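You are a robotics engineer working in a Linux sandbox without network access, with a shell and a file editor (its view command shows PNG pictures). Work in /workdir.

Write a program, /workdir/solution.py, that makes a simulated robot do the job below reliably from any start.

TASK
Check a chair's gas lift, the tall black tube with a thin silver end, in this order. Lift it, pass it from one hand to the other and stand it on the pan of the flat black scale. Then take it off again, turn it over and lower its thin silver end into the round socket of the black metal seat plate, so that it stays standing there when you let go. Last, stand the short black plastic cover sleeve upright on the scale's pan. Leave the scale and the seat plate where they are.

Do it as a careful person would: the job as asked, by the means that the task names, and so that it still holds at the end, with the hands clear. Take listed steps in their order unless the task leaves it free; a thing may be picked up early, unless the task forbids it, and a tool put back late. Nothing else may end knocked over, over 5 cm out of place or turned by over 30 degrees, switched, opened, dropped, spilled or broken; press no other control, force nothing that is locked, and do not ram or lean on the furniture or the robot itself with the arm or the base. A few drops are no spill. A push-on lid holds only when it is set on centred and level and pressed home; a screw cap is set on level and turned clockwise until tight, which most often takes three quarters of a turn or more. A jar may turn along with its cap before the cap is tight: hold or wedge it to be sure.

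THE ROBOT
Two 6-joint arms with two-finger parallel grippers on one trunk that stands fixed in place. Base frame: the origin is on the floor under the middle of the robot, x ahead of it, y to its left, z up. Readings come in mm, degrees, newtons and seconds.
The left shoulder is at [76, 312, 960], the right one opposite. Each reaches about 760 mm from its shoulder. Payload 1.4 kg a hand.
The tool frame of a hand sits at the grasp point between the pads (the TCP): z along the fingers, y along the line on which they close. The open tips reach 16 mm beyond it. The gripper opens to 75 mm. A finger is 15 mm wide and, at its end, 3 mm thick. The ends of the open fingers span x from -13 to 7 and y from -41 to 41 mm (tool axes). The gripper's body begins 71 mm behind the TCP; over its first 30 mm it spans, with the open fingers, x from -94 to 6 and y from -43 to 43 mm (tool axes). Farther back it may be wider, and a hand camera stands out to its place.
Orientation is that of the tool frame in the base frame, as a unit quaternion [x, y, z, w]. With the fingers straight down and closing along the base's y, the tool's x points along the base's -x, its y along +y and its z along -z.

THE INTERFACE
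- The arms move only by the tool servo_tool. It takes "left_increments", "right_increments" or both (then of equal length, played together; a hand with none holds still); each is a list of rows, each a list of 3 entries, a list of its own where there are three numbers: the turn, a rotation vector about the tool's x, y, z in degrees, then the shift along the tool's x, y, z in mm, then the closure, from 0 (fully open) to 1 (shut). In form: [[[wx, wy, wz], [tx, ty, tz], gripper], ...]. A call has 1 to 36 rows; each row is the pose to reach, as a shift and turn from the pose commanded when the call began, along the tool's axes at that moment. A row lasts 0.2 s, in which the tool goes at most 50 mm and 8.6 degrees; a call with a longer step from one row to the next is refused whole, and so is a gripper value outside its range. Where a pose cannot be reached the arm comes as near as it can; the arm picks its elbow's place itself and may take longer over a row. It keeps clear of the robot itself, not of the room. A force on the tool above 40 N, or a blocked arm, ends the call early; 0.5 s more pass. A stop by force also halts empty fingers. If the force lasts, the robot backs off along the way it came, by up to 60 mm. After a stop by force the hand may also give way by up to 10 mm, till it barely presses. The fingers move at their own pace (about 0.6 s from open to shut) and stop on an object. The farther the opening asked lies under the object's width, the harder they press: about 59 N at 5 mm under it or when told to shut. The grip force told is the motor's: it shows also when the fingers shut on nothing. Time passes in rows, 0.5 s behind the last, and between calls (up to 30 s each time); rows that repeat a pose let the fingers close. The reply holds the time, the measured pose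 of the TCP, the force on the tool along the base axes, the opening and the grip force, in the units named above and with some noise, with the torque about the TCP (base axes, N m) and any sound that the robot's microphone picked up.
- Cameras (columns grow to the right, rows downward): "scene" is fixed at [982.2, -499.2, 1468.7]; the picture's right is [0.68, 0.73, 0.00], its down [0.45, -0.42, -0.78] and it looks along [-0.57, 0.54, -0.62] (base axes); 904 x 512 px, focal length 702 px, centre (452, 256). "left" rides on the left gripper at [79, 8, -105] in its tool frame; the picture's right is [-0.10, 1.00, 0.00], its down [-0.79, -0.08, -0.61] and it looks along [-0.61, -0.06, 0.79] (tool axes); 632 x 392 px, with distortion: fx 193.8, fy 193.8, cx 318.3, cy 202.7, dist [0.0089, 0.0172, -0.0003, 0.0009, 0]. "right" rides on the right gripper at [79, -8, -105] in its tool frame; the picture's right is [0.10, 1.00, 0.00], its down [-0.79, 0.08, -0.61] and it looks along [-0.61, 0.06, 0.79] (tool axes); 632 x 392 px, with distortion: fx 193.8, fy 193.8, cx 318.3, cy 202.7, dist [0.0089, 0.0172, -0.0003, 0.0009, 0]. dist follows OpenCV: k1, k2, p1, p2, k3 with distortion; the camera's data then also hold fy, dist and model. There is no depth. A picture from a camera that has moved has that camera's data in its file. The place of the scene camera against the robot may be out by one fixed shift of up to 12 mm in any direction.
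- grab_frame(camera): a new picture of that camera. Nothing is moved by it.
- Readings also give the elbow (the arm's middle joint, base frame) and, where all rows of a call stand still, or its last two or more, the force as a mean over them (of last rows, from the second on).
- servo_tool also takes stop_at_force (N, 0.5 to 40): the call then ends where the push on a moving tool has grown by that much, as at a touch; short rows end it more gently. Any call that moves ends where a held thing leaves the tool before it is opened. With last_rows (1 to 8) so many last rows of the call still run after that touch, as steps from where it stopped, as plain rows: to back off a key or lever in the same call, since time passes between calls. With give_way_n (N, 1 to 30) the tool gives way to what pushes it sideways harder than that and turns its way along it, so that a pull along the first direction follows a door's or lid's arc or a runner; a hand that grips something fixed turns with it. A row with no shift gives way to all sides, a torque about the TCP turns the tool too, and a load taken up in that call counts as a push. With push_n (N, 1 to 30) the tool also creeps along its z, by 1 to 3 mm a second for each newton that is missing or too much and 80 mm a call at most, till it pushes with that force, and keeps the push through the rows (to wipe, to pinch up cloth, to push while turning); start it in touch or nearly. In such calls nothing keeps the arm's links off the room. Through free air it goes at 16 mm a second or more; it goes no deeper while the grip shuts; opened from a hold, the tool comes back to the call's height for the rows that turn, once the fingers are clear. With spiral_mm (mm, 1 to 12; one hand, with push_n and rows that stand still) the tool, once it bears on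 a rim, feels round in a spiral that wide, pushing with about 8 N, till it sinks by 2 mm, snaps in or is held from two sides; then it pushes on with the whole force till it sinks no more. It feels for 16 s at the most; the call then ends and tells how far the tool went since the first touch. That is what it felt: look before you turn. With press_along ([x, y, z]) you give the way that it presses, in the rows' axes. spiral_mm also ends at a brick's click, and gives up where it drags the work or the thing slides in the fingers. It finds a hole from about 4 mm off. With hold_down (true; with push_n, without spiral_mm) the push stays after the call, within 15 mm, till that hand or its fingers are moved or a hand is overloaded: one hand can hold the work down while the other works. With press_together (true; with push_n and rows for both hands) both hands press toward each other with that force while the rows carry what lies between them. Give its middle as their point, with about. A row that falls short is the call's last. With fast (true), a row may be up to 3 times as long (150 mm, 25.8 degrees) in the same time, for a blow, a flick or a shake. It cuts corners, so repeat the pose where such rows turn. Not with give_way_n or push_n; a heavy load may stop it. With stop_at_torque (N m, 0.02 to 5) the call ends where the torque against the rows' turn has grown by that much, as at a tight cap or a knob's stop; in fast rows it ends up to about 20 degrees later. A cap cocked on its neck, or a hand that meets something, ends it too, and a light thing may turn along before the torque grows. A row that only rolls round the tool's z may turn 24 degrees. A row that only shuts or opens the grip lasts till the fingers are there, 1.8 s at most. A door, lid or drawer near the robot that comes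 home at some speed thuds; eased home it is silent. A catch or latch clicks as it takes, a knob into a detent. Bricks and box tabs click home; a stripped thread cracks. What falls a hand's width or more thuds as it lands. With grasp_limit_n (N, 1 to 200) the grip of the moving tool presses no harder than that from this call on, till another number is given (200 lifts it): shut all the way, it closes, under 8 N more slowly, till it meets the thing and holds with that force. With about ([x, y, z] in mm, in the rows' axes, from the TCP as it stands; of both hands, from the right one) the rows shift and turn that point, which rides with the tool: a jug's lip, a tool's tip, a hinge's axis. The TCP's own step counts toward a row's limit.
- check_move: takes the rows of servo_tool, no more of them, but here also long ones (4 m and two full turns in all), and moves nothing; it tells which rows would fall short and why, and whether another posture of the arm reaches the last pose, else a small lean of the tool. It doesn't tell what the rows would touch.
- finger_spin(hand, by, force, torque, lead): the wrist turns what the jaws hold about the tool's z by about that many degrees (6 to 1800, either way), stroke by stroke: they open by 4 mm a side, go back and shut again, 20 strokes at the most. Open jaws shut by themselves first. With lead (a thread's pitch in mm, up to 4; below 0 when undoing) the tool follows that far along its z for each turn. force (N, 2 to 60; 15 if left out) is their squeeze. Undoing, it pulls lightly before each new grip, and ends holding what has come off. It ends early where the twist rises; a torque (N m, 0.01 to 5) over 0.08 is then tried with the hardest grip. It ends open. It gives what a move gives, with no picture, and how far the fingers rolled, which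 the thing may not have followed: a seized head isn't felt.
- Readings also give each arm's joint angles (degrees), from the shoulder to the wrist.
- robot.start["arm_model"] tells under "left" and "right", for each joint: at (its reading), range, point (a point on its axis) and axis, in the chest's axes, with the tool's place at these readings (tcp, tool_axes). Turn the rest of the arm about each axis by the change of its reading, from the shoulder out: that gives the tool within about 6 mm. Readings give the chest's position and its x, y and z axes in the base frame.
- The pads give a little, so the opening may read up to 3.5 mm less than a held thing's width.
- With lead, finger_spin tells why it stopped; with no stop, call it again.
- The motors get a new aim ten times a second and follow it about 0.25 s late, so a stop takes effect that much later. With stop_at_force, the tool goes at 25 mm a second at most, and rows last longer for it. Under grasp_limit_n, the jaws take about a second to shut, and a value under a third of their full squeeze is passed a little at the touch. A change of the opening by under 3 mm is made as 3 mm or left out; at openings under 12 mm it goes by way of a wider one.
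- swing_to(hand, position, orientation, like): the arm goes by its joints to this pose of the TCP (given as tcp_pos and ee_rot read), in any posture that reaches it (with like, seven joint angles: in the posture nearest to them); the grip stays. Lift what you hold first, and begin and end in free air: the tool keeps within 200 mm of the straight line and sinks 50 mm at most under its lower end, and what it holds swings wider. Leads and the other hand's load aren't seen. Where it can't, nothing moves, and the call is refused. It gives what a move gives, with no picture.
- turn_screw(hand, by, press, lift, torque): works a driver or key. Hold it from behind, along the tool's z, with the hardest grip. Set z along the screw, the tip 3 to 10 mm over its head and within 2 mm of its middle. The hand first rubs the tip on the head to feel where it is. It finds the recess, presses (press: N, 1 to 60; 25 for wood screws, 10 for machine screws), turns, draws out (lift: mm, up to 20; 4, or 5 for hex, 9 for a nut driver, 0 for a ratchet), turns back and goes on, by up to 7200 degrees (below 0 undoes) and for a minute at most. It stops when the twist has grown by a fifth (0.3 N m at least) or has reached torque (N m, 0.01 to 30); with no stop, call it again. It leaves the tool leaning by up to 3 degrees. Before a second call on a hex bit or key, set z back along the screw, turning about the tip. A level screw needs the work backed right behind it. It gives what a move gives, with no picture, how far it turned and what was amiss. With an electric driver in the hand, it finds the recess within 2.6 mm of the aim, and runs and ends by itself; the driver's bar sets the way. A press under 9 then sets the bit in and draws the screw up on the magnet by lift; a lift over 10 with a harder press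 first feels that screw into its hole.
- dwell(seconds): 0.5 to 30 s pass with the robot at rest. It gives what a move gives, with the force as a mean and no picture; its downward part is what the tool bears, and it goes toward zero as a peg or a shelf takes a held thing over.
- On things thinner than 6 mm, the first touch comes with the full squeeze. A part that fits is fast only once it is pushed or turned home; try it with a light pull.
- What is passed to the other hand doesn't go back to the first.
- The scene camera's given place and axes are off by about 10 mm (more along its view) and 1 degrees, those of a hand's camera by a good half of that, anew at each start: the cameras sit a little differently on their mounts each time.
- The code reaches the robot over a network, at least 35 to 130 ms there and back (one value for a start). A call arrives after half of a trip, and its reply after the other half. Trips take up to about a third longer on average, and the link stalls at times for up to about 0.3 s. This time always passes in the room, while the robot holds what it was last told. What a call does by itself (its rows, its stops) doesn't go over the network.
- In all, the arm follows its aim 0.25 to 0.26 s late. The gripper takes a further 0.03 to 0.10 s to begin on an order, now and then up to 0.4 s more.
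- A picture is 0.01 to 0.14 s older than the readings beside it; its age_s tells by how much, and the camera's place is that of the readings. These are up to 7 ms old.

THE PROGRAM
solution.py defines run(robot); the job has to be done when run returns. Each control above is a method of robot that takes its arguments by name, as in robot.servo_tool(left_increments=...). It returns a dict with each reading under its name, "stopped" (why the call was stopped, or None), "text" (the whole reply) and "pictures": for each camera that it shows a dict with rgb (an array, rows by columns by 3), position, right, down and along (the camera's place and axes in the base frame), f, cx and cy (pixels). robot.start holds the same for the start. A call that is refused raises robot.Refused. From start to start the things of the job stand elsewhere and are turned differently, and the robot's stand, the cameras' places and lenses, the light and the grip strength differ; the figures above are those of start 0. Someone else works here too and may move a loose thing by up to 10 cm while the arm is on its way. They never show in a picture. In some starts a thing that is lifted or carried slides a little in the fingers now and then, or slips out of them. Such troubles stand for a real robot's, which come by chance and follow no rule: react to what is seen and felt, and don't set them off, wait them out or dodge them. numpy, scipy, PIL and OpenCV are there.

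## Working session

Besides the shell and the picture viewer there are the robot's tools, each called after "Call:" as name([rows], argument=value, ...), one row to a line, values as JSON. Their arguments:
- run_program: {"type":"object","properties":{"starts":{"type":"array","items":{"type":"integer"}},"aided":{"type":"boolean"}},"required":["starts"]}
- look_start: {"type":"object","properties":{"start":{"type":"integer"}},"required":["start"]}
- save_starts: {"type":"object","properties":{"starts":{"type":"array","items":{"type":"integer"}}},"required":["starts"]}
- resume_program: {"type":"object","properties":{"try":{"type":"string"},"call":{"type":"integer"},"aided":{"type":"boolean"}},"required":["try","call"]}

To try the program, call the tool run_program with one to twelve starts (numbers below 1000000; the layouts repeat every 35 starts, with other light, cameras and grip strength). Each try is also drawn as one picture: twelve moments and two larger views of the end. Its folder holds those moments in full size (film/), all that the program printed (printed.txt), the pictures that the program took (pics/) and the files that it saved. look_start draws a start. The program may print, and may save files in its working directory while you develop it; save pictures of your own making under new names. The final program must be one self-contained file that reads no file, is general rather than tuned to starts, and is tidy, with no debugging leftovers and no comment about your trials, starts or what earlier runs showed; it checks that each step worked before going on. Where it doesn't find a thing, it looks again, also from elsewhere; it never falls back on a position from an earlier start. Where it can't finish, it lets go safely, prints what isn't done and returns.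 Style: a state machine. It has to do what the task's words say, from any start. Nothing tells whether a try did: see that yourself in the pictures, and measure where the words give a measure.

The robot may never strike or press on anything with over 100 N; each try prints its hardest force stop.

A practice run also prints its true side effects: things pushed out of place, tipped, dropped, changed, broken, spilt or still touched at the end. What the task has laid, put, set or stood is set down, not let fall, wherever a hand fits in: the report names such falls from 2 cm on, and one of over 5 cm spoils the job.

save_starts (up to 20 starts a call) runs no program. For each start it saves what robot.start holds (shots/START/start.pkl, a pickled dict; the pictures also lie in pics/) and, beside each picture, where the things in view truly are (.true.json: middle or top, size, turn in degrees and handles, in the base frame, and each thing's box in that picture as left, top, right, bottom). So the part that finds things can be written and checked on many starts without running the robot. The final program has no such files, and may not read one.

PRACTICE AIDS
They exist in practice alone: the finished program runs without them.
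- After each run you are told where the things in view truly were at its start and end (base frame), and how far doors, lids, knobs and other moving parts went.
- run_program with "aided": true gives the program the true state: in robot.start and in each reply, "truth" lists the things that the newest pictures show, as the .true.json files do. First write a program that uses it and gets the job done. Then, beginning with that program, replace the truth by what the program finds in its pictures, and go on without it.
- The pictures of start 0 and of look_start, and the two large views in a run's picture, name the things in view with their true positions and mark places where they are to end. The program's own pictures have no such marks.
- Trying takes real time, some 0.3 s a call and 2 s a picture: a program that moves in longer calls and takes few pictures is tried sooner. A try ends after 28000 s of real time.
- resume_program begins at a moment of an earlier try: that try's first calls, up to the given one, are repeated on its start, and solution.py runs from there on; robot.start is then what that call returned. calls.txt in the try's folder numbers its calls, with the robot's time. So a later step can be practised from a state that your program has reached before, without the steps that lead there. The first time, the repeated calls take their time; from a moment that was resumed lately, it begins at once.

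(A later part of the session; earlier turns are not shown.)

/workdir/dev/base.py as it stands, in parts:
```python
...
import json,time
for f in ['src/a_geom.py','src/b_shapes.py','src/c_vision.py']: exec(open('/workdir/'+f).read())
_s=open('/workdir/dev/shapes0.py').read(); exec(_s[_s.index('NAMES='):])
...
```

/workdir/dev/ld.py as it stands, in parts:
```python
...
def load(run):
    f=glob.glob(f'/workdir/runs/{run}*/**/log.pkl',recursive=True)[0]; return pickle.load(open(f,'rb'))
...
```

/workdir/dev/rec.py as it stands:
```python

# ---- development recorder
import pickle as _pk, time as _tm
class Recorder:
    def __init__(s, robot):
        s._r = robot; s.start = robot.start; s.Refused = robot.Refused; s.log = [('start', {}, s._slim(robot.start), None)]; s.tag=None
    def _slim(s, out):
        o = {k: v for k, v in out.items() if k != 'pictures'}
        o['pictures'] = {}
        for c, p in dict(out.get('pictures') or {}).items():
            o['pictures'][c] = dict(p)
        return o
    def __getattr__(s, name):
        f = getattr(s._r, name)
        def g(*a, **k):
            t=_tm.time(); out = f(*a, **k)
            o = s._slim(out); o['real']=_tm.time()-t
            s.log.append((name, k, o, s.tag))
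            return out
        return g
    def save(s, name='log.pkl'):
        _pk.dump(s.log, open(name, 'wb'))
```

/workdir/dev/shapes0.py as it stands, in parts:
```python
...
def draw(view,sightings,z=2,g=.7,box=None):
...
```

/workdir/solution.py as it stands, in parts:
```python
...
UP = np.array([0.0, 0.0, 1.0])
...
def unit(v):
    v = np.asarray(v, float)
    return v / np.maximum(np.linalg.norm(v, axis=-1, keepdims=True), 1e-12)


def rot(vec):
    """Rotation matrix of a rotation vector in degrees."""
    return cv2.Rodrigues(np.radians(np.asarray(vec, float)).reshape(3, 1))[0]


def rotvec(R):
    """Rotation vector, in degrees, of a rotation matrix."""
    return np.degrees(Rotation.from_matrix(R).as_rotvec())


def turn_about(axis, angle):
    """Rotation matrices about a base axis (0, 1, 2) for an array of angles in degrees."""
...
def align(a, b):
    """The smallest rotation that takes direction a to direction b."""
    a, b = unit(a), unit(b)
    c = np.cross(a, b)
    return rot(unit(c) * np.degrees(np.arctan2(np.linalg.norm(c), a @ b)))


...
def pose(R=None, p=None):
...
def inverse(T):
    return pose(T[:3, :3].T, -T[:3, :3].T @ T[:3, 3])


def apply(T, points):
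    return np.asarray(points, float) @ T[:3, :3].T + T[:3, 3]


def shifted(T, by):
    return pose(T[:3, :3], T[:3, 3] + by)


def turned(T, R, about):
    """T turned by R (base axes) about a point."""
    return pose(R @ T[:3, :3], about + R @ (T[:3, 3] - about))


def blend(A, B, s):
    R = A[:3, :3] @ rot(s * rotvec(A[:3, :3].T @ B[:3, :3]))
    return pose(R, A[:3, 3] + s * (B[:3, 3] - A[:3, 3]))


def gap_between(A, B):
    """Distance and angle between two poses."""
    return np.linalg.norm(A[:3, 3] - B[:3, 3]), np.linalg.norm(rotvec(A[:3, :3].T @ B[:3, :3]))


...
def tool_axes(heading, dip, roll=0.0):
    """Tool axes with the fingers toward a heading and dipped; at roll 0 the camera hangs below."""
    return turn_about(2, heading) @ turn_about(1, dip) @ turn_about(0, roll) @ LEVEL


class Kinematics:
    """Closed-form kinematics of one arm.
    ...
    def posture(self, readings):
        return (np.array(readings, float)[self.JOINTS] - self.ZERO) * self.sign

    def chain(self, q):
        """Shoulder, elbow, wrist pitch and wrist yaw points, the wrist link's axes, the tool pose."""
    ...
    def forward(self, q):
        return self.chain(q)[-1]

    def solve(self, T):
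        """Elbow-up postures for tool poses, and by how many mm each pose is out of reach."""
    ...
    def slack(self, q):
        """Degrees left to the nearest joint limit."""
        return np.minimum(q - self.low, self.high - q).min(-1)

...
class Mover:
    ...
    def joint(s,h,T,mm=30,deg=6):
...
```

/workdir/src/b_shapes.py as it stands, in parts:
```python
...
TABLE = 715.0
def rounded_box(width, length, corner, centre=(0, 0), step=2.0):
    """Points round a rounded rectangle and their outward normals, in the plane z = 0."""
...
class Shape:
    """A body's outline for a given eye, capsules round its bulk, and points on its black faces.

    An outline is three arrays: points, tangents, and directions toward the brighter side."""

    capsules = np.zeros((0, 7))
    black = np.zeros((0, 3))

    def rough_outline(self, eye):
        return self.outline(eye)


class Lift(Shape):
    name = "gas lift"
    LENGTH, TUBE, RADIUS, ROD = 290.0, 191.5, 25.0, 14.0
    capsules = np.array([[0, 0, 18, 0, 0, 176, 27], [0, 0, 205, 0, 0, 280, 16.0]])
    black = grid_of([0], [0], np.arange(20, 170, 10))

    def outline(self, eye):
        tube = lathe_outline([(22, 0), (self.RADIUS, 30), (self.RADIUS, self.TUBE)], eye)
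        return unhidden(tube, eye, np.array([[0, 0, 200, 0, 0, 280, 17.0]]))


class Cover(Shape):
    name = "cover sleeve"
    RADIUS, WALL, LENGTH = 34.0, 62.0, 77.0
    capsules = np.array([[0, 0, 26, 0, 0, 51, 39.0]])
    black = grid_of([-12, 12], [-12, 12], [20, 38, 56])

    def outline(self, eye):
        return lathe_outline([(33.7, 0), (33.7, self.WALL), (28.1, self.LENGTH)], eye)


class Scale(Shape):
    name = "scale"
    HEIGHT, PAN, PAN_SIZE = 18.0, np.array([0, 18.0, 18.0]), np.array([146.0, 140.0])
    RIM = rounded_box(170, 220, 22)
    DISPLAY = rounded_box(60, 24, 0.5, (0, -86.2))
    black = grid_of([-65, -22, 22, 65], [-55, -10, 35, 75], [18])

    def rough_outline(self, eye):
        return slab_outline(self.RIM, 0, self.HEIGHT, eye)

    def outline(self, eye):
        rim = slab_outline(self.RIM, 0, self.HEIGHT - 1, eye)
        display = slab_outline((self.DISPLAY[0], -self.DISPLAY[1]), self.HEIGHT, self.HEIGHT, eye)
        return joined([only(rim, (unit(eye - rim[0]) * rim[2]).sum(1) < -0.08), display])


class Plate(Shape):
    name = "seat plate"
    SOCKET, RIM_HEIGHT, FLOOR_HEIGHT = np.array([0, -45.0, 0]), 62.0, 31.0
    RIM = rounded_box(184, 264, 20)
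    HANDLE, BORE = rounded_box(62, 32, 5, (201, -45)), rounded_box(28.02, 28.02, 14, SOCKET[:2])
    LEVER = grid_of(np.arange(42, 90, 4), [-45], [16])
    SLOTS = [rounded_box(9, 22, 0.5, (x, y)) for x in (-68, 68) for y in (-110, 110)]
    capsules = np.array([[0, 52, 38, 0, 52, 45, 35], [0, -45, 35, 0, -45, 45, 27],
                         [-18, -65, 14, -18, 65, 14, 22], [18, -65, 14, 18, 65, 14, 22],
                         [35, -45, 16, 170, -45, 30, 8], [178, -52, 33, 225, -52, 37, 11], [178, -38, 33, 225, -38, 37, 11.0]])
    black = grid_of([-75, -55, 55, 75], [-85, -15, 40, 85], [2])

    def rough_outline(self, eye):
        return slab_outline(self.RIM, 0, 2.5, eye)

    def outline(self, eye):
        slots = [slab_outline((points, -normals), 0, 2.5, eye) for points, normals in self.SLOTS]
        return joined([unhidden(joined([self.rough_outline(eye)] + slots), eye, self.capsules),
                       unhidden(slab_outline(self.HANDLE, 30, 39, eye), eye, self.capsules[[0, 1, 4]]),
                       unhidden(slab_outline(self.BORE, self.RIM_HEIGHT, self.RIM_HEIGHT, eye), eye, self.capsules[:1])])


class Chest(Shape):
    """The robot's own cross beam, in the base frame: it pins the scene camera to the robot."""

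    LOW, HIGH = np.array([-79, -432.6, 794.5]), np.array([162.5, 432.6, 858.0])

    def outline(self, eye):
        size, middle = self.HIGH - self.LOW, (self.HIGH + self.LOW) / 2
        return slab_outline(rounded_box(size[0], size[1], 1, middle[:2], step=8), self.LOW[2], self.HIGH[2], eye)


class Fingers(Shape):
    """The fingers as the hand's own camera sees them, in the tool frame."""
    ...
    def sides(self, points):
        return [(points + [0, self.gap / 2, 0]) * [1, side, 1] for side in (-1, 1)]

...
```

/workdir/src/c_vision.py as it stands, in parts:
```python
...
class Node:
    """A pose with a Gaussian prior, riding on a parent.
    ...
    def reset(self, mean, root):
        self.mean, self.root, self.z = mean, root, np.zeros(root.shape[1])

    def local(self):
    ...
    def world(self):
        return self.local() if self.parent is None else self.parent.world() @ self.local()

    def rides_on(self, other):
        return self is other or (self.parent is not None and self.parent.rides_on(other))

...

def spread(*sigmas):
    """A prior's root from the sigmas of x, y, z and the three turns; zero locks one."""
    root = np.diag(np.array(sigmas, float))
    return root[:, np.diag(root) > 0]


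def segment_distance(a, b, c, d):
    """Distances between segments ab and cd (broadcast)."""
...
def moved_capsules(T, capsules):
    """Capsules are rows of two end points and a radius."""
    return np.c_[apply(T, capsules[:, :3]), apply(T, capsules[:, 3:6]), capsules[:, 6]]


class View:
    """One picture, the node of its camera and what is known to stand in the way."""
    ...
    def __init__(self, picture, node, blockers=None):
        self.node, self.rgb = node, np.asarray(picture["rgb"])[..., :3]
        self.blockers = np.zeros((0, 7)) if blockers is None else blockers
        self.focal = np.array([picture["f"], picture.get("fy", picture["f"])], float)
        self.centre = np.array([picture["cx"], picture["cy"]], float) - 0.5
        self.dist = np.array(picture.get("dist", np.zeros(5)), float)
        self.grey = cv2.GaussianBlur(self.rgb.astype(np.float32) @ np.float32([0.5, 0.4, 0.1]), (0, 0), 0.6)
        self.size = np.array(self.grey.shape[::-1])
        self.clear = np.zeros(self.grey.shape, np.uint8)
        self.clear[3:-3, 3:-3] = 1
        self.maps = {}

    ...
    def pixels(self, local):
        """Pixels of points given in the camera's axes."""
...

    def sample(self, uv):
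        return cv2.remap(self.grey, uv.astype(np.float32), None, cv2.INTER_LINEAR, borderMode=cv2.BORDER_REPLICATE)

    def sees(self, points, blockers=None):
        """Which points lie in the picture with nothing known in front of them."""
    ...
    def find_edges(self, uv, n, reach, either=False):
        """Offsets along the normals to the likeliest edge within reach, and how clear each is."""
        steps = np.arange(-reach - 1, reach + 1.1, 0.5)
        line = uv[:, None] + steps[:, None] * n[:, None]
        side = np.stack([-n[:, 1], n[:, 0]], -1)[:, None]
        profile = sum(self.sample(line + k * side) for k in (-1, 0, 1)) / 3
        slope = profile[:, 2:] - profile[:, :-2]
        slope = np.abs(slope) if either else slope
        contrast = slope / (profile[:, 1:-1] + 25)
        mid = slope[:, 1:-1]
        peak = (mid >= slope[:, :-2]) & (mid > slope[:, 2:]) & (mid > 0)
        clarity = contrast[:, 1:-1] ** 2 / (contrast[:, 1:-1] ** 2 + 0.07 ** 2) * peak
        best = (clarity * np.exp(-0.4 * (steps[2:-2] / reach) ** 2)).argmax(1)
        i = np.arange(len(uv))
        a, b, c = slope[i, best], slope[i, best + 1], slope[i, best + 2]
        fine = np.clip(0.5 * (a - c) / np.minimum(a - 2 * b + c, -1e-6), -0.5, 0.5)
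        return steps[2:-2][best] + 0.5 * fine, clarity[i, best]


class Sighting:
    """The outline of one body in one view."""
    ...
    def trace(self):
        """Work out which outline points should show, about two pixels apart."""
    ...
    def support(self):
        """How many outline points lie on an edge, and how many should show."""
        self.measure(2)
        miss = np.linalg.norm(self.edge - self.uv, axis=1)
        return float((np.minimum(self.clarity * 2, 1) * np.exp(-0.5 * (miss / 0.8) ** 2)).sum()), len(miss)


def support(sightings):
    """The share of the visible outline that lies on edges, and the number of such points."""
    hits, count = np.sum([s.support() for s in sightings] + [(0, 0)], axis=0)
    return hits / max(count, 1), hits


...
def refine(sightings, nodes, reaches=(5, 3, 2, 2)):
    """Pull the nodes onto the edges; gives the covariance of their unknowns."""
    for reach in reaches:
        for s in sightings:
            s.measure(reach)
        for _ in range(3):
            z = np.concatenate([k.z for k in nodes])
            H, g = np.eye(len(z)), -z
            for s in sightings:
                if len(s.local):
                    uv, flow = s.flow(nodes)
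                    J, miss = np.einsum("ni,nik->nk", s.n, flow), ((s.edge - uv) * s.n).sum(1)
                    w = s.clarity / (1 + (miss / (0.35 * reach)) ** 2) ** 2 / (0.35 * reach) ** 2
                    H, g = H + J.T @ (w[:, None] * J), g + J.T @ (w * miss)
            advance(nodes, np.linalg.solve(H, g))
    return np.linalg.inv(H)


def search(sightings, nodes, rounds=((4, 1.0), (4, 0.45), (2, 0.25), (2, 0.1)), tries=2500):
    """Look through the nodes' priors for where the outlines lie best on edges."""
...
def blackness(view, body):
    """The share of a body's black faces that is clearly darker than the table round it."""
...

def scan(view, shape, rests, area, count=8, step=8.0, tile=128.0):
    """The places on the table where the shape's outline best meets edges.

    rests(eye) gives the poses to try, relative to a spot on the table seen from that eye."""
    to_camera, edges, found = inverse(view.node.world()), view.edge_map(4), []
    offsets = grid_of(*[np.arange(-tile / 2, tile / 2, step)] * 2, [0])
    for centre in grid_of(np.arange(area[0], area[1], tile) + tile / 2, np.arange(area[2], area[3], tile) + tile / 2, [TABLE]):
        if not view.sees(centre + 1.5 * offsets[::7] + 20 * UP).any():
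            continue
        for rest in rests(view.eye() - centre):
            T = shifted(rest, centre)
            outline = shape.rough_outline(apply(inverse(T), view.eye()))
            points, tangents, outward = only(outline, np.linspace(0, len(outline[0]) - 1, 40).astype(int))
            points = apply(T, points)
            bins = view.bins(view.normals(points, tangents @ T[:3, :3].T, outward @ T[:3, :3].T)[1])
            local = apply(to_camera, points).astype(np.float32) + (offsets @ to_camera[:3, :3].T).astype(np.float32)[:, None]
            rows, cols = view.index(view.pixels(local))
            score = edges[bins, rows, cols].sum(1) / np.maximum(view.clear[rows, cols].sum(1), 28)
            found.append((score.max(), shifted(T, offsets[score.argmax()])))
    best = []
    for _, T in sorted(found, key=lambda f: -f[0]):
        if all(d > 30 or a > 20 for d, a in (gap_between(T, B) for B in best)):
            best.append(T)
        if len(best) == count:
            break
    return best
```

```bash
cd /workdir; python3 - <<'E'
s=open('src/b_shapes.py').read()
s=s.replace("290.0, 191.5, 25.0, 14.0","290.0, 191.0, 24.8, 14.0").replace("[(22, 0), (self.RADIUS, 30)","[(21.8, 0), (self.RADIUS, 30)")
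s=s.replace("RADIUS, WALL, LENGTH = 34.0, 62.0, 77.0","RADIUS, WALL, LENGTH = 33.3, 62.0, 77.0").replace("[(33.7, 0), (33.7, self.WALL), (28.1, self.LENGTH)]","[(self.RADIUS, 0), (self.RADIUS, self.WALL), (27.8, self.LENGTH)]")
s=s.replace("np.array([-79, -432.6, 794.5]), np.array([162.5, 432.6, 858.0])","np.array([-79, -432.9, 794.3]), np.array([162.5, 432.9, 858.0])")
s=s.replace("""    black = np.zeros((0, 3))

""","""    black = np.zeros((0, 3))
    slab = None

""")
s=s.replace("""    RIM = rounded_box(170, 220, 22)
""","""    RIM = rounded_box(170, 220, 22)
    slab = np.array([85.0, 110.0, HEIGHT])
""")
s=s.replace("""    RIM = rounded_box(184, 264, 20)
""","""    RIM = rounded_box(184, 264, 20)
    slab = np.array([92.0, 132.0, 3.0])
""")
open('src/b_shapes.py','w').write(s)
s=open('src/c_vision.py').read()
s=s.replace("""        self.grey = cv2.GaussianBlur(self.rgb.astype(np.float32) @ np.float32([0.5, 0.4, 0.1]), (0, 0), 0.6)
""","""        grey = self.rgb.astype(np.float32) @ np.float32([0.5, 0.4, 0.1])
        self.grey, self.light = cv2.GaussianBlur(grey, (0, 0), 0.6), cv2.GaussianBlur(grey ** 2, (0, 0), 0.6)
""")
s=s.replace("""    def sample(self, uv):
        return cv2.remap(self.grey, uv.astype(np.float32), None, cv2.INTER_LINEAR, borderMode=cv2.BORDER_REPLICATE)

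""","")
s=s.replace("""        profile = sum(self.sample(line + k * side) for k in (-1, 0, 1)) / 3
        slope = profile[:, 2:] - profile[:, :-2]
        slope = np.abs(slope) if either else slope
        contrast = slope / (profile[:, 1:-1] + 25)
""","""        profile = sum(cv2.remap(self.light, (line + k * side).astype(np.float32), None, cv2.INTER_LINEAR,
                                borderMode=cv2.BORDER_REPLICATE) for k in (-1, 0, 1)) / 3
        slope = profile[:, 2:] - profile[:, :-2]
        slope = np.abs(slope) if either else slope
        contrast = 0.6 * slope / (profile[:, 1:-1] + 1500)
""")
s=s.replace('''def spread(*sigmas):
    """A prior's root from the sigmas of x, y, z and the three turns; zero locks one."""
    root = np.diag(np.array(sigmas, float))
    return root[:, np.diag(root) > 0]
''','''def spread(*sigmas, about=(0, 0, 0)):
    """A prior's root from the sigmas of x, y, z and of three turns about a point; zero locks one."""
    root = np.diag(np.array(sigmas, float))
    root[:3, 3:] = np.cross(about, np.radians(root[3:, 3:]).T).T
    return root[:, np.array(sigmas) > 0]
''')
s=s.replace('''    """Pull the nodes onto the edges; gives the covariance of their unknowns."""''','''    """Pull the nodes onto the edges; each is left with the covariance of its unknowns."""''')
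s=s.replace("""    return np.linalg.inv(H)
""","""    covariance, ends = np.linalg.inv(H), np.cumsum([len(k.z) for k in nodes])
    for node, end in zip(nodes, ends):
        node.covariance = covariance[end - len(node.z):end, end - len(node.z):end]
""")
s=s.replace("""        self.mean, self.root, self.z = mean, root, np.zeros(root.shape[1])
""","""        self.mean, self.root = mean, root
        self.z, self.covariance = np.zeros(root.shape[1]), np.eye(root.shape[1])
""")
s=s.replace("""def scan(view, shape, rests, area, count=8, step=8.0, tile=128.0):""","""def scan(view, shape, rests, area, allowed, count=8, step=8.0, tile=128.0):""")
s=s.replace("""    rests(eye) gives the poses to try, relative to a spot on the table seen from that eye.\"\"\"""","""    rests are the poses to try at each spot; allowed tells which spots are still free.\"\"\"""")
s=s.replace("""        if not view.sees(centre + 1.5 * offsets[::7] + 20 * UP).any():
            continue
        for rest in rests(view.eye() - centre):
""","""        free = allowed(centre + offsets)
        if not free.any() or not view.sees(centre + 1.5 * offsets[::7] + 20 * UP).any():
            continue
        for rest in rests:
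""")
s=s.replace("score = edges[bins, rows, cols].sum(1) /","score = free * edges[bins, rows, cols].sum(1) /")
open('src/c_vision.py','w').write(s)
E
cat > src/d_arm.py <<'E'


# ---------------------------------------------------------------- the arms

class Trouble(Exception):
    """A step did not go as it should."""


class Dropped(Trouble):
    """What a hand carried has left its fingers."""


def camera_pose(picture):
    axes = np.column_stack([picture["right"], picture["down"], picture["along"]])
    return pose(Rotation.from_matrix(axes).as_matrix(), picture["position"])


def eased(poses, mm, degrees):
    """Indices into a dense list of poses that make rows with a gentle start and stop."""
    steps = np.array([gap_between(a, b) for a, b in zip(poses, poses[1:])]) / [mm, degrees]
    way = np.r_[0, np.cumsum(np.linalg.norm(steps, axis=1))]
    count = int(way[-1]) + (3 if way[-1] > 0.7 else 1)
    pace = np.minimum(np.minimum(np.arange(1, count + 1), np.arange(count, 0, -1)) / 3, 1)
    return np.interp(np.cumsum(pace) / pace.sum() * way[-1], way, np.arange(len(way)))


class Arm:
    """One arm: what it reads, what it was told, and where its hand truly is.

    The true hand is the read posture plus an error in each joint, then a small shift and turn.
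    These twelve errors are learnt from the pictures."""

    FIRST_DOUBT = np.array([1.0, 1.2, 1.2, 2.5, 2.5, 2.5, 1.5, 1.5, 1.5, 0.5, 0.5, 0.5])
    PLAY = np.array([0.3, 0.4, 0.4, 1.0, 1.0, 1.0, 0.5, 0.5, 0.5, 0.2, 0.2, 0.2])
    STICTION = np.array([0.25, 0.55, 0.45, 0.4, 0.3, 0.4])

    def __init__(self, robot, name):
        self.robot, self.name = robot, name
        self.kin = Kinematics(robot.start["arm_model"][name], np.array(robot.start["chest position"]))
        self.error, self.doubt = np.zeros(12), np.diag(self.FIRST_DOUBT ** 2)
        self.closure, self.load, self.lean = 0.0, None, np.zeros(6)
        self.read(robot.start)
        self.aim, self.seen_at = self.q, self.q
        self.hand = Node(self.tool)
        self.nominal_mount = inverse(self.tool) @ camera_pose(robot.start["pictures"][name])
        self.mount = Node(self.nominal_mount, spread(4.5, 4.5, 5.5, 0.35, 0.35, 0.35), self.hand)
        self.place_hand()

    def read(self, reply):
        self.tool = pose(Rotation.from_quat(reply[self.name + "_ee_rot"]).as_matrix(), reply[self.name + "_tcp_pos"])
        self.gap, self.force = reply[self.name + "_finger_gap"], np.array(reply[self.name + "_ft_force"])
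        q = self.kin.posture(reply[self.name + "_joint angles"])
        J = self.twists(q)[:3]
        self.q = q + J.T @ np.linalg.solve(J @ J.T + 4 * np.eye(3), self.tool[:3, 3] - self.kin.forward(q)[:3, 3])

    def twists(self, q):
        """The tool's shift and turn for one degree of each joint."""
        shoulder, elbow, pitch, centre, link, T = self.kin.chain(q)
        axes = np.array([UP, link[:, 1], link[:, 1], link[:, 1], link[:, 2], T[:3, 2]])
        points = np.array([self.kin.foot, shoulder, elbow, pitch, centre, centre])
        return np.r_[np.radians(np.cross(axes, T[:3, 3] - points)).T, axes.T]

    def slip(self):
        return pose(rot(self.error[9:]), self.error[6:9])

    def pose_at(self, q):
        """Where the hand truly is at read postures."""
        return self.kin.forward(q + self.error[:6]) @ self.slip()

    def posture_for(self, T):
        """The read postures that truly put the hand at T, and by how much they are out of reach."""
        q, short = self.kin.solve(T @ inverse(self.slip()))
        return q - self.error[:6], short

    def place_hand(self):
        T = self.pose_at(self.q)
        ways = np.c_[self.twists(self.q + self.error[:6]), np.kron(np.eye(2), T[:3, :3])]
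        self.doubt_root = np.linalg.cholesky(self.doubt)
        self.hand.reset(T, ways @ self.doubt_root)

    def loosen(self, share):
        self.doubt = self.doubt + np.diag((share * self.PLAY) ** 2)

    def before_looking(self):
        self.loosen(np.clip(0.25 + np.abs(self.q - self.seen_at).max() / 40, 0, 1.3))
        self.seen_at = self.q
        self.place_hand()

    def after_looking(self):
        """Take over what the pictures told about the hand."""
        T = self.hand.world()
        self.error = self.error + self.doubt_root @ self.hand.z
        self.doubt = self.doubt_root @ self.hand.covariance @ self.doubt_root.T + 1e-6 * np.eye(12)
        rest = inverse(self.kin.forward(self.q + self.error[:6])) @ T
        self.error[6:] = np.r_[rest[:3, 3], rotvec(rest[:3, :3])]
        self.place_hand()

    # -- bulk

    def hand_capsules(self, gap=None):
        """The fingers (first four), the gripper's body and the camera, in the tool frame."""
        y = (self.gap if gap is None else gap) / 2
        eye = self.mount.local()[:3, 3] * 0 + self.nominal_mount[:3, 3] + [5, 0, -7]
        fingers = [[-3, s * (y + 2), 9, -5, s * (y + 10), -52, 9] for s in (-1, 1)]
        fingers += [[-10, s * (y + 3), 2, -50, s * (y + 10), -58, 9] for s in (-1, 1)]
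        wide = max(y + 8, 30)
        return np.array(fingers + [[x, -wide, -82, x, wide, -82, 19] for x in (-10, -44, -78)]
                        + [[-44, 0, -115, -44, 0, -160, 33], [-20, 0, -150, *eye, 7], [*eye, *eye, 15]])

    def capsules(self, q, gap=None, load=True):
        """Capsules round the arm at read postures: five links, the hand, then what it holds."""
        shoulder, elbow, pitch, centre, link, T = self.kin.chain(np.asarray(q) + self.error[:6])
        crank = elbow + 45 * unit(np.cross(pitch - elbow, link[..., 1])) + 0.1 * (pitch - elbow)
        links = [(shoulder - 70 * UP, shoulder, 45), (shoulder, elbow, 45), (crank, pitch, 42), (pitch, centre, 36),
                 (centre, centre + 45 * link[..., 2], 33)]
        links = np.stack([np.concatenate([a, b, np.full(a.shape[:-1] + (1,), r)], -1) for a, b, r in links], -2)
        parts = self.hand_capsules(gap)
        if load and self.load is not None:
            parts = np.r_[parts, moved_capsules(self.load.local(), self.load.shape.capsules)]
        T = T @ self.slip()
        ends = [np.einsum("...ij,kj->...ki", T[..., :3, :3], parts[:, k:k + 3]) + T[..., None, :3, 3] for k in (0, 3)]
        return np.concatenate([links, np.concatenate(ends + [0 * ends[0][..., :1] + parts[:, 6:]], -1)], -2)

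    # -- moving

    def play(self, postures, **options):
        """Send postures as rows; gives why the robot stopped, or None."""
        for first in range(0, len(postures), 36):
            chunk, origin = postures[first:first + 36], inverse(self.kin.forward(self.aim))
            rows = [[rotvec(D[:3, :3]).tolist(), D[:3, 3].tolist(), self.closure] for D in origin @ self.kin.forward(chunk)]
            q, aim = self.q, self.aim
            reply = self.robot.servo_tool(**{self.name + "_increments": rows}, **options)
            for arm in (self, self.other):
                arm.read(reply)
                arm.place_hand()
            self.aim = self.q if reply["stopped"] else chunk[-1]
            self.lean = np.clip(self.lean + (self.aim - aim) - (self.q - q), -self.STICTION, self.STICTION)
            if reply["stopped"]:
                return reply["stopped"]

    def follow(self, path, mm=30.0, degrees=6.0, **options):
        """Go through read postures, keeping the present offset between command and reading."""
        corners = np.r_[[self.aim], np.asarray(path) + (self.aim - self.q - self.lean)]
        corners = np.clip(corners, self.kin.low + 0.3, self.kin.high - 0.3)
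        dense = np.concatenate([np.linspace(a, b, int(np.abs(b - a).max() / 2) + 2)[1:] for a, b in zip(corners, corners[1:])])
        dense = np.r_[[self.aim], dense]
        at = eased(self.kin.forward(dense), mm, degrees)
        return self.play(np.column_stack([np.interp(at, np.arange(len(dense)), column) for column in dense.T]), **options)

    def settle(self, q, mm=1.0, degrees=0.4, tries=4):
        """Nudge the joints against their friction until the readings match a posture."""
        for _ in range(tries):
            off = gap_between(self.kin.forward(self.q), self.kin.forward(q))
            if off[0] < mm and off[1] < degrees:
                break
            miss = q - self.q
            aim = self.aim + miss + (np.abs(miss) > 0.05) * (np.sign(miss) * self.STICTION - self.lean) * 0.8
            aim = np.clip(aim, self.kin.low + 0.3, self.kin.high - 0.3)
            stopped = self.play(np.linspace(self.aim, aim, int(np.abs(aim - self.aim).max() / 1.2) + 3)[1:])
            if stopped:
                return stopped

    def grip(self, closure, **options):
        self.closure = closure
        return self.play(np.array([self.aim] * 4), **options)
E
cat > src/e_world.py <<'E'


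# ---------------------------------------------------------------- what stands where

AREA = (220, 988, -640, 512)
POLE = np.array([[0, 0, 860, 0, 0, 1600, 35.0]])
SPINS = [pose(rot([0, 0, a])) for a in range(0, 180, 6)]
HALF_TURN = pose(rot([0, 0, 180]))


def merit(sightings):
    """The share of an outline that lies on edges, less where little of it shows."""
    hits, count = np.sum([s.support() for s in sightings] + [(0, 0)], axis=0)
    return hits / (count + 25)


class World:
    """The cameras and the things, kept up to date by fitting their outlines to pictures."""

    def __init__(self, robot, arms):
        self.robot, self.arms = robot, arms
        self.scene = Node(camera_pose(robot.start["pictures"]["scene"]), spread(10, 10, 10, 0.7, 0.7, 0.7))
        self.chest = Node(np.eye(4), shape=Chest())
        self.things = {}
        self.views, self.sightings = {}, []

    def stand(self, shape, T, mm=0.6):
        """Note that a thing stands on something at this pose."""
        turn = 0.0 if shape.slab is None else mm / 3
        self.things[type(shape)] = Node(T, spread(mm, mm, 0, 0, 0, turn), shape=shape)
        return self.things[type(shape)]

    def view(self, camera):
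        picture = self.robot.grab_frame(camera=camera)["pictures"][camera]
        blockers = [POLE]
        for arm in self.arms.values():
            capsules = arm.capsules(arm.q, load=False) + [0, 0, 0, 0, 0, 0, 4]
            blockers.append(capsules[:3] if arm.name == camera else capsules)
        view = View(picture, self.scene if camera == "scene" else self.arms[camera].mount, np.concatenate(blockers))
        if camera != "scene":
            fingers, to_camera = Fingers(self.arms[camera].gap), inverse(view.node.local())
            for part in fingers.sides(fingers.BULK) + [fingers.BODY]:
                hull = cv2.convexHull(np.clip(view.pixels(apply(to_camera, part)), -2000, 2000).astype(np.int32))
                cv2.fillConvexPoly(view.clear, hull, 0)
                cv2.polylines(view.clear, [hull], True, 0, 5)
        return view

    def calibrate_mount(self, arm, views):
        """Find the camera on its mount from the fingers in (view, finger gap) pairs."""
        sightings = [Sighting(view, Node(np.eye(4), parent=arm.hand, shape=Fingers(gap))) for view, gap in views]
        arm.mount.reset(arm.nominal_mount, arm.mount.root)
        search(sightings, [arm.mount], ((4, 1.0), (2, 0.5), (2, 0.25), (2, 0.1)), 6000)
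        refine(sightings, [arm.mount])
        return support(sightings)[0]

    def find(self, shape, view):
        """Search the whole table for a thing; gives how well the best place fits, and its pose."""
        others = [b for b in self.things.values() if type(b.shape) is not type(shape)]
        flat = shape.slab is not None

        def allowed(spots):
            free = np.ones(len(spots), bool)
            for other in others:
                if other.shape.slab is not None and (flat or isinstance(other.shape, Plate)):
                    local = np.abs(apply(inverse(other.world()), spots)[:, :2])
                    free &= (local > other.shape.slab[:2] + (70 if flat else 10)).any(1)
            return free

        fits = [(0.0, None)]
        for T in scan(view, shape, SPINS if flat else [np.eye(4)], AREA, allowed):
            for start in (T, T @ HALF_TURN) if flat else (T,):
                body = Node(start, spread(8, 8, 4, 0, 0, 4 * flat), shape=shape)
                sighting = [Sighting(view, body, others)]
                refine(sighting, [body], (6, 4, 2))
                place = body.world()
                place[2, 3] = TABLE
                dark = 1.0 if isinstance(shape, Scale) else min(1.0, 0.3 + blackness(view, body))
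                fits.append((merit(sighting) * dark, place))
        return max(fits, key=lambda fit: fit[0])

    def look(self, *cameras):
        """Take pictures and bring the hands, their loads and the things into line with them."""
        for arm in self.arms.values():
            arm.before_looking()
        self.views = {camera: self.view(camera) for camera in cameras}
        self.fit()

    def fit(self):
        bodies = list(self.things.values())
        self.sightings = [Sighting(view, body, bodies) for view in self.views.values() for body in bodies]
        if "scene" in self.views:
            self.sightings.append(Sighting(self.views["scene"], self.chest, bodies))
        self.sightings = [s for s in self.sightings if s.trace() > 6]
        open_hands = [arm.hand for arm in self.arms.values()]
        for arm in sorted(self.arms.values(), key=lambda a: a.load is not None):
            open_hands.remove(arm.hand)
            own = [s for s in self.sightings if (s.body.rides_on(arm.hand) or s.view.node.rides_on(arm.hand))
                   and not any(s.body.rides_on(hand) for hand in open_hands)]
            search(own, [arm.hand] + [arm.load] * (arm.load is not None))
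        refine(self.sightings, [self.scene] + [arm.hand for arm in self.arms.values()] + bodies)
        self.scene.reset(self.scene.local(), spread(0.5, 0.5, 0.5, 0.03, 0.03, 0.03))
        for arm in self.arms.values():
            arm.after_looking()
        for body in bodies:
            if body.parent is None:
                self.stand_still(body)
            else:
                self.hold_still(body)

    def stand_still(self, body):
        body.reset(body.local(), spread(0.6, 0.6, 0, 0, 0, 0.2 * (body.shape.slab is not None)))

    def hold_still(self, body, doubt=1.0):
        """A held thing may slide along the pads and swivel between them, but hardly anything else."""
        grip = body.local()
        body.reset(grip, doubt * spread(1.5, 0.3, 1.0, 0.2, 1.0, 0.3, about=-grip[:3, 3]))

    def seen(self, kind, *cameras):
        """The share of a thing's outline that the last pictures bear out, and its point count."""
        views = [self.views[c] for c in cameras or self.views]
        return support([s for s in self.sightings if isinstance(s.body.shape, kind) and s.view in views])
E
cat > src/f_plan.py <<'E'


# ---------------------------------------------------------------- choosing postures and ways

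def box_distance(capsules, T, low, high):
    """Distances from capsules to a box given in the frame T."""
    a, b = apply(inverse(T), capsules[..., :3]), apply(inverse(T), capsules[..., 3:6])
    points = a[..., None, :] + np.linspace(0, 1, 5)[:, None] * (b - a)[..., None, :]
    outside = np.maximum(low - points, points - high)
    distance = np.linalg.norm(np.maximum(outside, 0), axis=-1) + np.minimum(outside.max(-1), 0)
    return distance.min(-1) - capsules[..., 6]


def capsule_distance(moving, fixed):
    """Distances from each moving capsule to the nearest fixed one."""
    m = moving[..., None, :]
    return (segment_distance(m[..., :3], m[..., 3:6], fixed[:, :3], fixed[:, 3:6]) - m[..., 6] - fixed[:, 6]).min(-1)


def clearance(world, arm, q, target=None, gap=None, load=True):
    """The room round an arm at postures. Its fingers may come to the target, its load needs no room if load is False."""
    moving = arm.capsules(q, gap, load)[..., 1:, :]
    fixed = [POLE, arm.other.capsules(arm.other.q, load=False) + [0, 0, 0, 0, 0, 0, 8]]
    room = np.minimum(moving[..., 2], moving[..., 5]) - moving[..., 6] - TABLE
    room[..., 1:] = np.minimum(room[..., 1:], box_distance(moving[..., 1:, :], np.eye(4), Chest.LOW, Chest.HIGH))
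    for body in world.things.values():
        if body is arm.load:
            continue
        if body.shape.slab is not None:
            room = np.minimum(room, box_distance(moving, body.world(), -body.shape.slab, body.shape.slab))
        capsules = moved_capsules(body.world(), body.shape.capsules)
        if body is target:
            rest = np.r_[0:4, 8:room.shape[-1]]
            room[..., rest] = np.minimum(room[..., rest], capsule_distance(moving[..., rest, :], capsules) + 10)
        else:
            fixed.append(capsules)
    room = np.minimum(room, capsule_distance(moving, np.concatenate(fixed)))
    own = arm.capsules(q, gap, load)
    ahead, behind = own[..., 13:, None, :], own[..., None, :3, :]
    fold = segment_distance(ahead[..., :3], ahead[..., 3:6], behind[..., :3], behind[..., 3:6]) - ahead[..., 6] - behind[..., 6]
    return np.minimum(room.min(-1), fold.min((-1, -2)))


def between(a, b, step=2.5):
    return np.linspace(a, b, int(np.abs(b - a).max() / step) + 2)


def find_way(world, arm, goal, margin=25.0, allowed=None):
    """Postures that lead to the goal with room to spare; less of it is asked near both ends."""
    start = arm.q
    ends = np.array([start, goal])
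    end_room = clearance(world, arm, ends)

    def clear(a, b):
        q = between(a, b)
        away = np.abs(q[:, None] - ends).max(-1)
        need = np.minimum((end_room - 3 + 0.8 * away).min(1), margin)
        return (clearance(world, arm, q) >= need).all() and (allowed is None or allowed(q).all())

    if clear(start, goal):
        return [goal]
    random = np.random.default_rng(1)
    trees = [[[start]], [[goal]]]
    for turn in range(600):
        grown, facing = trees[turn % 2], trees[1 - turn % 2]
        aim = start + random.uniform() * (goal - start) + random.normal(size=6) * (8 + turn / 12)
        aim = np.clip(aim, arm.kin.low + 5, arm.kin.high - 5)
        branch = min(grown, key=lambda b: np.abs(b[-1] - aim).sum())
        aim = branch[-1] + (aim - branch[-1]) * min(1, 30 / np.abs(aim - branch[-1]).max())
        if not clear(branch[-1], aim):
            continue
        grown.append(branch + [aim])
        other = min(facing, key=lambda b: np.abs(b[-1] - aim).sum())
        if clear(aim, other[-1]):
            way = grown[-1] + other[::-1] if turn % 2 == 0 else other + grown[-1][::-1]
            short = [0]
            while short[-1] < len(way) - 1:
                short.append(next(k for k in range(len(way) - 1, short[-1], -1) if k == short[-1] + 1 or clear(way[short[-1]], way[k])))
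            return [way[k] for k in short[1:]]
    raise Trouble(f"the {arm.name} arm finds no clear way")


def grip_of(height, dip, roll=0.0, depth=0.0):
    """The pose in the tool frame of an upright round thing, taken at this height with dipped fingers."""
    R = tool_axes(0.0, dip, roll)
    return inverse(pose(R, height * UP + depth * R[:, 2]))


def hands_round(place, grip, spins):
    """Tool poses that have a round thing at its place, for spins about its axis."""
    S = np.tile(np.eye(4), (len(spins), 1, 1))
    S[:, :3, :3] = turn_about(2, spins)
    return place @ S @ inverse(grip)


def ease(arm, T):
    """Postures for tool poses, and how far (about in degrees) each is from a limit or from full stretch."""
    q, short = arm.posture_for(T)
    return q, np.minimum(arm.kin.slack(q), -short / 2)
E
cat > dev/e2.py <<'E'

def P(*a): print(*[np.round(x,1) if isinstance(x,(np.ndarray,float,tuple)) else x for x in a])
def run(robot):
    np.set_printoptions(suppress=True,linewidth=200)
    robot=Recorder(robot)
    try: main(robot)
    finally: robot.save()
def main(robot):
    L,R=Arm(robot,'left'),Arm(robot,'right'); L.other,R.other=R,L
    W=World(robot,{'left':L,'right':R})
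    def look(*c):
        W.look(*c); P('look',c,{k.name:(round(W.seen(k)[0],2),int(W.seen(k)[1])) for k in W.things}); 
        for a in (L,R): P('   ',a.name,'q',a.q,'aim-q',a.aim-a.q,'err',a.error,'gap',a.gap,'F',a.force)
        b=W.things[Lift]; T=b.world(); P('    lift',apply(T,[0,0,145]),'axis',np.degrees(T[:2,2]),'grip',(apply(b.local(),[0,0,0]),np.degrees(b.local()[:3,2])) if b.parent else '')
        for t in robot.log[-1][2].get('truth',[]):
            if t['name']=='gas lift': P('    true',t['centre'],t['tilt'])
        robot.tag=None; cv2.imwrite(f'v{len(robot.log):03d}.jpg',np.hstack([cv2.copyMakeBorder(draw(v,W.sightings,z=1),0,512-v.rgb.shape[0],0,0,0) for v in W.views.values()])[...,::-1])
    def best(arm,place,grip,offs=((0,0),),target=None,load=False,w=.05):
        T=hands_round(place,grip,np.arange(-180,180,.5)); score=np.full(len(T),15.); Q=[]
        for back,up in offs:
            U=T.copy(); U[:,:3,3]+=up*UP-back*unit(T[:,:3,2]*[1,1,0]); q,e=ease(arm,U); Q.append(q); score=np.minimum(score,e)
        ok=np.where(score>max(score.max()-15,0))[0]
        for q in Q: score[ok]=np.minimum(score[ok],clearance(W,arm,q[ok],target,load=load)/2)
        i=ok[(score[ok]-w*np.abs(Q[0][ok]-arm.q).max(1)).argmax()]; P('best',score[i],Q[0][i]); return T[i]
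    def back(T,d,up=0): return shifted(T,up*UP-d*unit(T[:3,2]*[1,1,0]))
    def go(arm,T,**k):
        s=arm.follow(find_way(W,arm,arm.posture_for(T)[0]),**k); 
        if s: P('STOP',s)
    def line(arm,T,settle=True,**k):
        A=arm.hand.world(); q=arm.posture_for(np.array([blend(A,T,s) for s in np.linspace(0,1,9)[1:]]))[0]
        s=arm.follow(q,mm=15,degrees=3,**k)
        if s: P('STOP',s,robot.log[-1][2]['text'][:400])
        elif settle: n=len(robot.log); e=gap_between(arm.hand.world(),T); arm.settle(q[-1]); P('   settle',e,len(robot.log)-n,gap_between(arm.hand.world(),T))
    def respin(arm,place,grip):
        T=hands_round(place,grip,np.arange(-180,180,.1)); q,e=ease(arm,T); i=(np.linalg.norm(q-arm.q,axis=1)+10*np.maximum(4-e,0)).argmin(); P('respin',q[i],e[i]); return T[i]
    def take(arm):
        b=W.things[Lift]; G=inverse(arm.hand.world())@b.world(); P('before grasp',G[:3,3],np.degrees(G[:3,2])); arm.grip(1); P('gap',arm.gap)
        G=inverse(arm.hand.world())@b.world(); G=pose(align(G[:3,2],G[:3,2]*[1,0,1])@G[:3,:3],G[:3,3]*[1,0,1]); b.parent=arm.hand; b.reset(G,np.zeros((6,0))); W.hold_still(b,2); arm.load=b; arm.other.load=None; arm.loosen(1.5)
    v=W.view('scene'); S=[Sighting(v,W.chest)]; search(S,[W.scene]); refine(S,[W.scene])
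    for sh in (Plate(),Scale(),Lift(),Cover()): m,T=W.find(sh,v); W.stand(sh,T,5); P(sh.name,m,T[:3,3])
    look('scene')
    for a in (L,R): P('mount',W.calibrate_mount(a,[(W.view(a.name),75)]),a.mount.root@a.mount.z)
    look('scene','left','right')
    lift=W.things[Lift]; g=grip_of(240,40,0,8)
    T=best(L,lift.world(),g,((0,0),(70,0),(0,70)),lift); go(L,back(T,70)); look('scene','left')
    T=respin(L,lift.world(),g); line(L,T); look('scene','left'); line(L,respin(L,lift.world(),g)); take(L); look('scene','left')
    line(L,shifted(L.hand.world(),[0,0,70])); look('scene','left','right')
    pan=apply(W.things[Scale].world(),Scale.PAN)+[30,30,0]; hp=pose(None,pan+[0,0,50])
    T=respin(L,hp,lift.local()); line(L,T); look('scene','left','right')
    g=grip_of(140,12,0,8); T=best(R,lift.world(),g,((0,0),(70,0),(0,-50)),lift); go(R,back(T,70)); look('scene','left','right')
    line(R,respin(R,lift.world(),g)); look('scene','left','right'); line(R,respin(R,lift.world(),g)); take(R); L.grip(0); L.loosen(1.5); look('scene','left','right')
    line(L,back(L.hand.world(),120,30),settle=False); look('scene','left','right')
    line(R,respin(R,pose(None,pan+[0,0,12]),lift.local())); look('scene','left','right')
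    T=respin(R,pose(None,pan+[0,0,-10]),lift.local()); line(R,T,settle=False); look('scene','left','right')
    R.grip(0); R.load=None; R.loosen(1); p=lift.world()[:3,3]; lift=W.stand(Lift(),pose(None,[p[0],p[1],733]),3); look('scene','left','right')
    line(R,back(R.hand.world(),45,30),settle=False); look('scene','left','right')
    for e in(-10,-8,-6,-4,-2,0):
        g=grip_of(155,e,0,8); q,s=ease(R,hands_round(lift.world(),g,np.arange(-180,180,.5)))
        if s.max()>2: break
    P('e',e); T=best(R,lift.world(),g,((0,0),),lift); line(R,back(T,0,0)); look('scene','left','right'); line(R,respin(R,lift.world(),g)); take(R)
    line(R,shifted(R.hand.world(),[0,0,100])); look('scene','left','right')
    tip=apply(W.things[Plate].world(),Plate.SOCKET+[0,0,62+40]); place=pose(rot([180,0,0]),tip+290*UP)
    T=best(R,turned(place,np.eye(3),tip),lift.local()@np.eye(4),((0,0),(0,-60)),None,w=0); go(R,T,mm=20,degrees=4); look('scene','left','right')
    line(R,respin(R,place,lift.local())); look('scene','left','right')
    for j in range(6):
        out=[]
        for d in(.3,.3,.3,.3,-.3,-.3,-.3,-.3,-.3,-.3,.3,.3):
            q=R.q; a=R.aim+np.eye(6)[j]*d; R.play(np.array([a,a])); out.append(R.q[j]-q[j])
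        print(j,np.round(out,2))
    look('scene','left','right')
E
cat > dev/mk.sh <<'E'
cd /workdir; (cat src/[a-f]_*.py dev/rec.py; sed -n '/^def draw/,$p' dev/shapes0.py; cat "$@") > solution.py; python3 -m py_compile solution.py
E
sh dev/mk.sh dev/e2.py
```

```text
(no output)
```

Call:
run_program(starts=[6], aided=true)

```text
start 6: the program crashed; ended at 3 s after 2 calls; force stops 0; side effects: none; picture: runs/004_start6/film.png
truly, at the start (base frame, mm): gas lift middle [443.0, 257.0, 860.0], turned 24.0 degrees; parts scale pan top [493.0, 40.0, 733.0], turned -90.0 degrees; gas lift socket top [431.0, -276.0, 746.0], turned -80.0 degrees; gas lift cover middle [761.0, 47.0, 746.0], turned 56.0 degrees; parts scale tare button middle [389.0, -15.0, 734.0], slid to -0.0 (shut 0.0, open 2.0); parts scale middle [475.0, 40.0, 724.0], turned -90.0 degrees; seat plate middle [475.0, -268.0, 746.0], turned -80.0 degrees; tilt tension knob middle [526.0, -259.0, 764.0], turned to 0.0 degrees (shut 0.0, open 720.0)
truly, at the end (base frame, mm): gas lift middle [443.0, 257.0, 860.0], turned 24.0 degrees; parts scale pan top [493.0, 40.0, 733.0], turned -90.0 degrees; gas lift socket top [431.0, -276.0, 746.0], turned -80.0 degrees; gas lift cover middle [761.0, 47.0, 746.0], turned 56.0 degrees; parts scale tare button middle [389.0, -15.0, 734.0], slid to -0.0 (shut 0.0, open 2.0); parts scale middle [475.0, 40.0, 724.0], turned -90.0 degrees; seat plate middle [475.0, -268.0, 746.0], turned -80.0 degrees; tilt tension knob middle [526.0, -259.0, 764.0], turned to 0.0 degrees (shut 0.0, open 720.0)
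truly, parts that move: parts scale tare button slides from 0 (shut) to 2 (open) mm: -0 at the start, -0 to -0 on the way, -0 at the end; tilt tension knob turns from 0 (shut) to 720 (open) degrees: 0 at the start, 0 to 0 on the way, 0 at the end
seat plate 0.9 [ 475. -268.  715.]
scale 0.8 [474.6  41.2 715. ]
gas lift 0.8 [442.4 259.1 715. ]
cover sleeve 0.8 [761.3  47.3 715. ]
Traceback (most recent call last):
  File "solution.py", line 1053, in run
    try: main(robot)
         ~~~~^^^^^^^
  File "solution.py", line 1088, in main
    look('scene')
    ~~~~^^^^^^^^^
  File "solution.py", line 1059, in look
    W.look(*c); P('look',c,{k.name:(round(W.seen(k)[0],2),int(W.seen(k)[1])) for k in W.things});
                ~^^^^^^^^^^^^^^^^^^^^^^^^^^^^^^^^^^^^^^^^^^^^^^^^^^^^^^^^^^^^^^^^^^^^^^^^^^^^^^^
  File "solution.py", line 1049, in P
    def P(*a): print(*[np.round(x,1) if isinstance(x,(np.ndarray,float,tuple)) else x for x in a])
                       ~~~~~~~~^^^^^
numpy._core._exceptions._UFuncNoLoopError: ufunc 'multiply' did not contain a loop with signature matching types (dtype('<U5'), dtype('float64')) -> None
```

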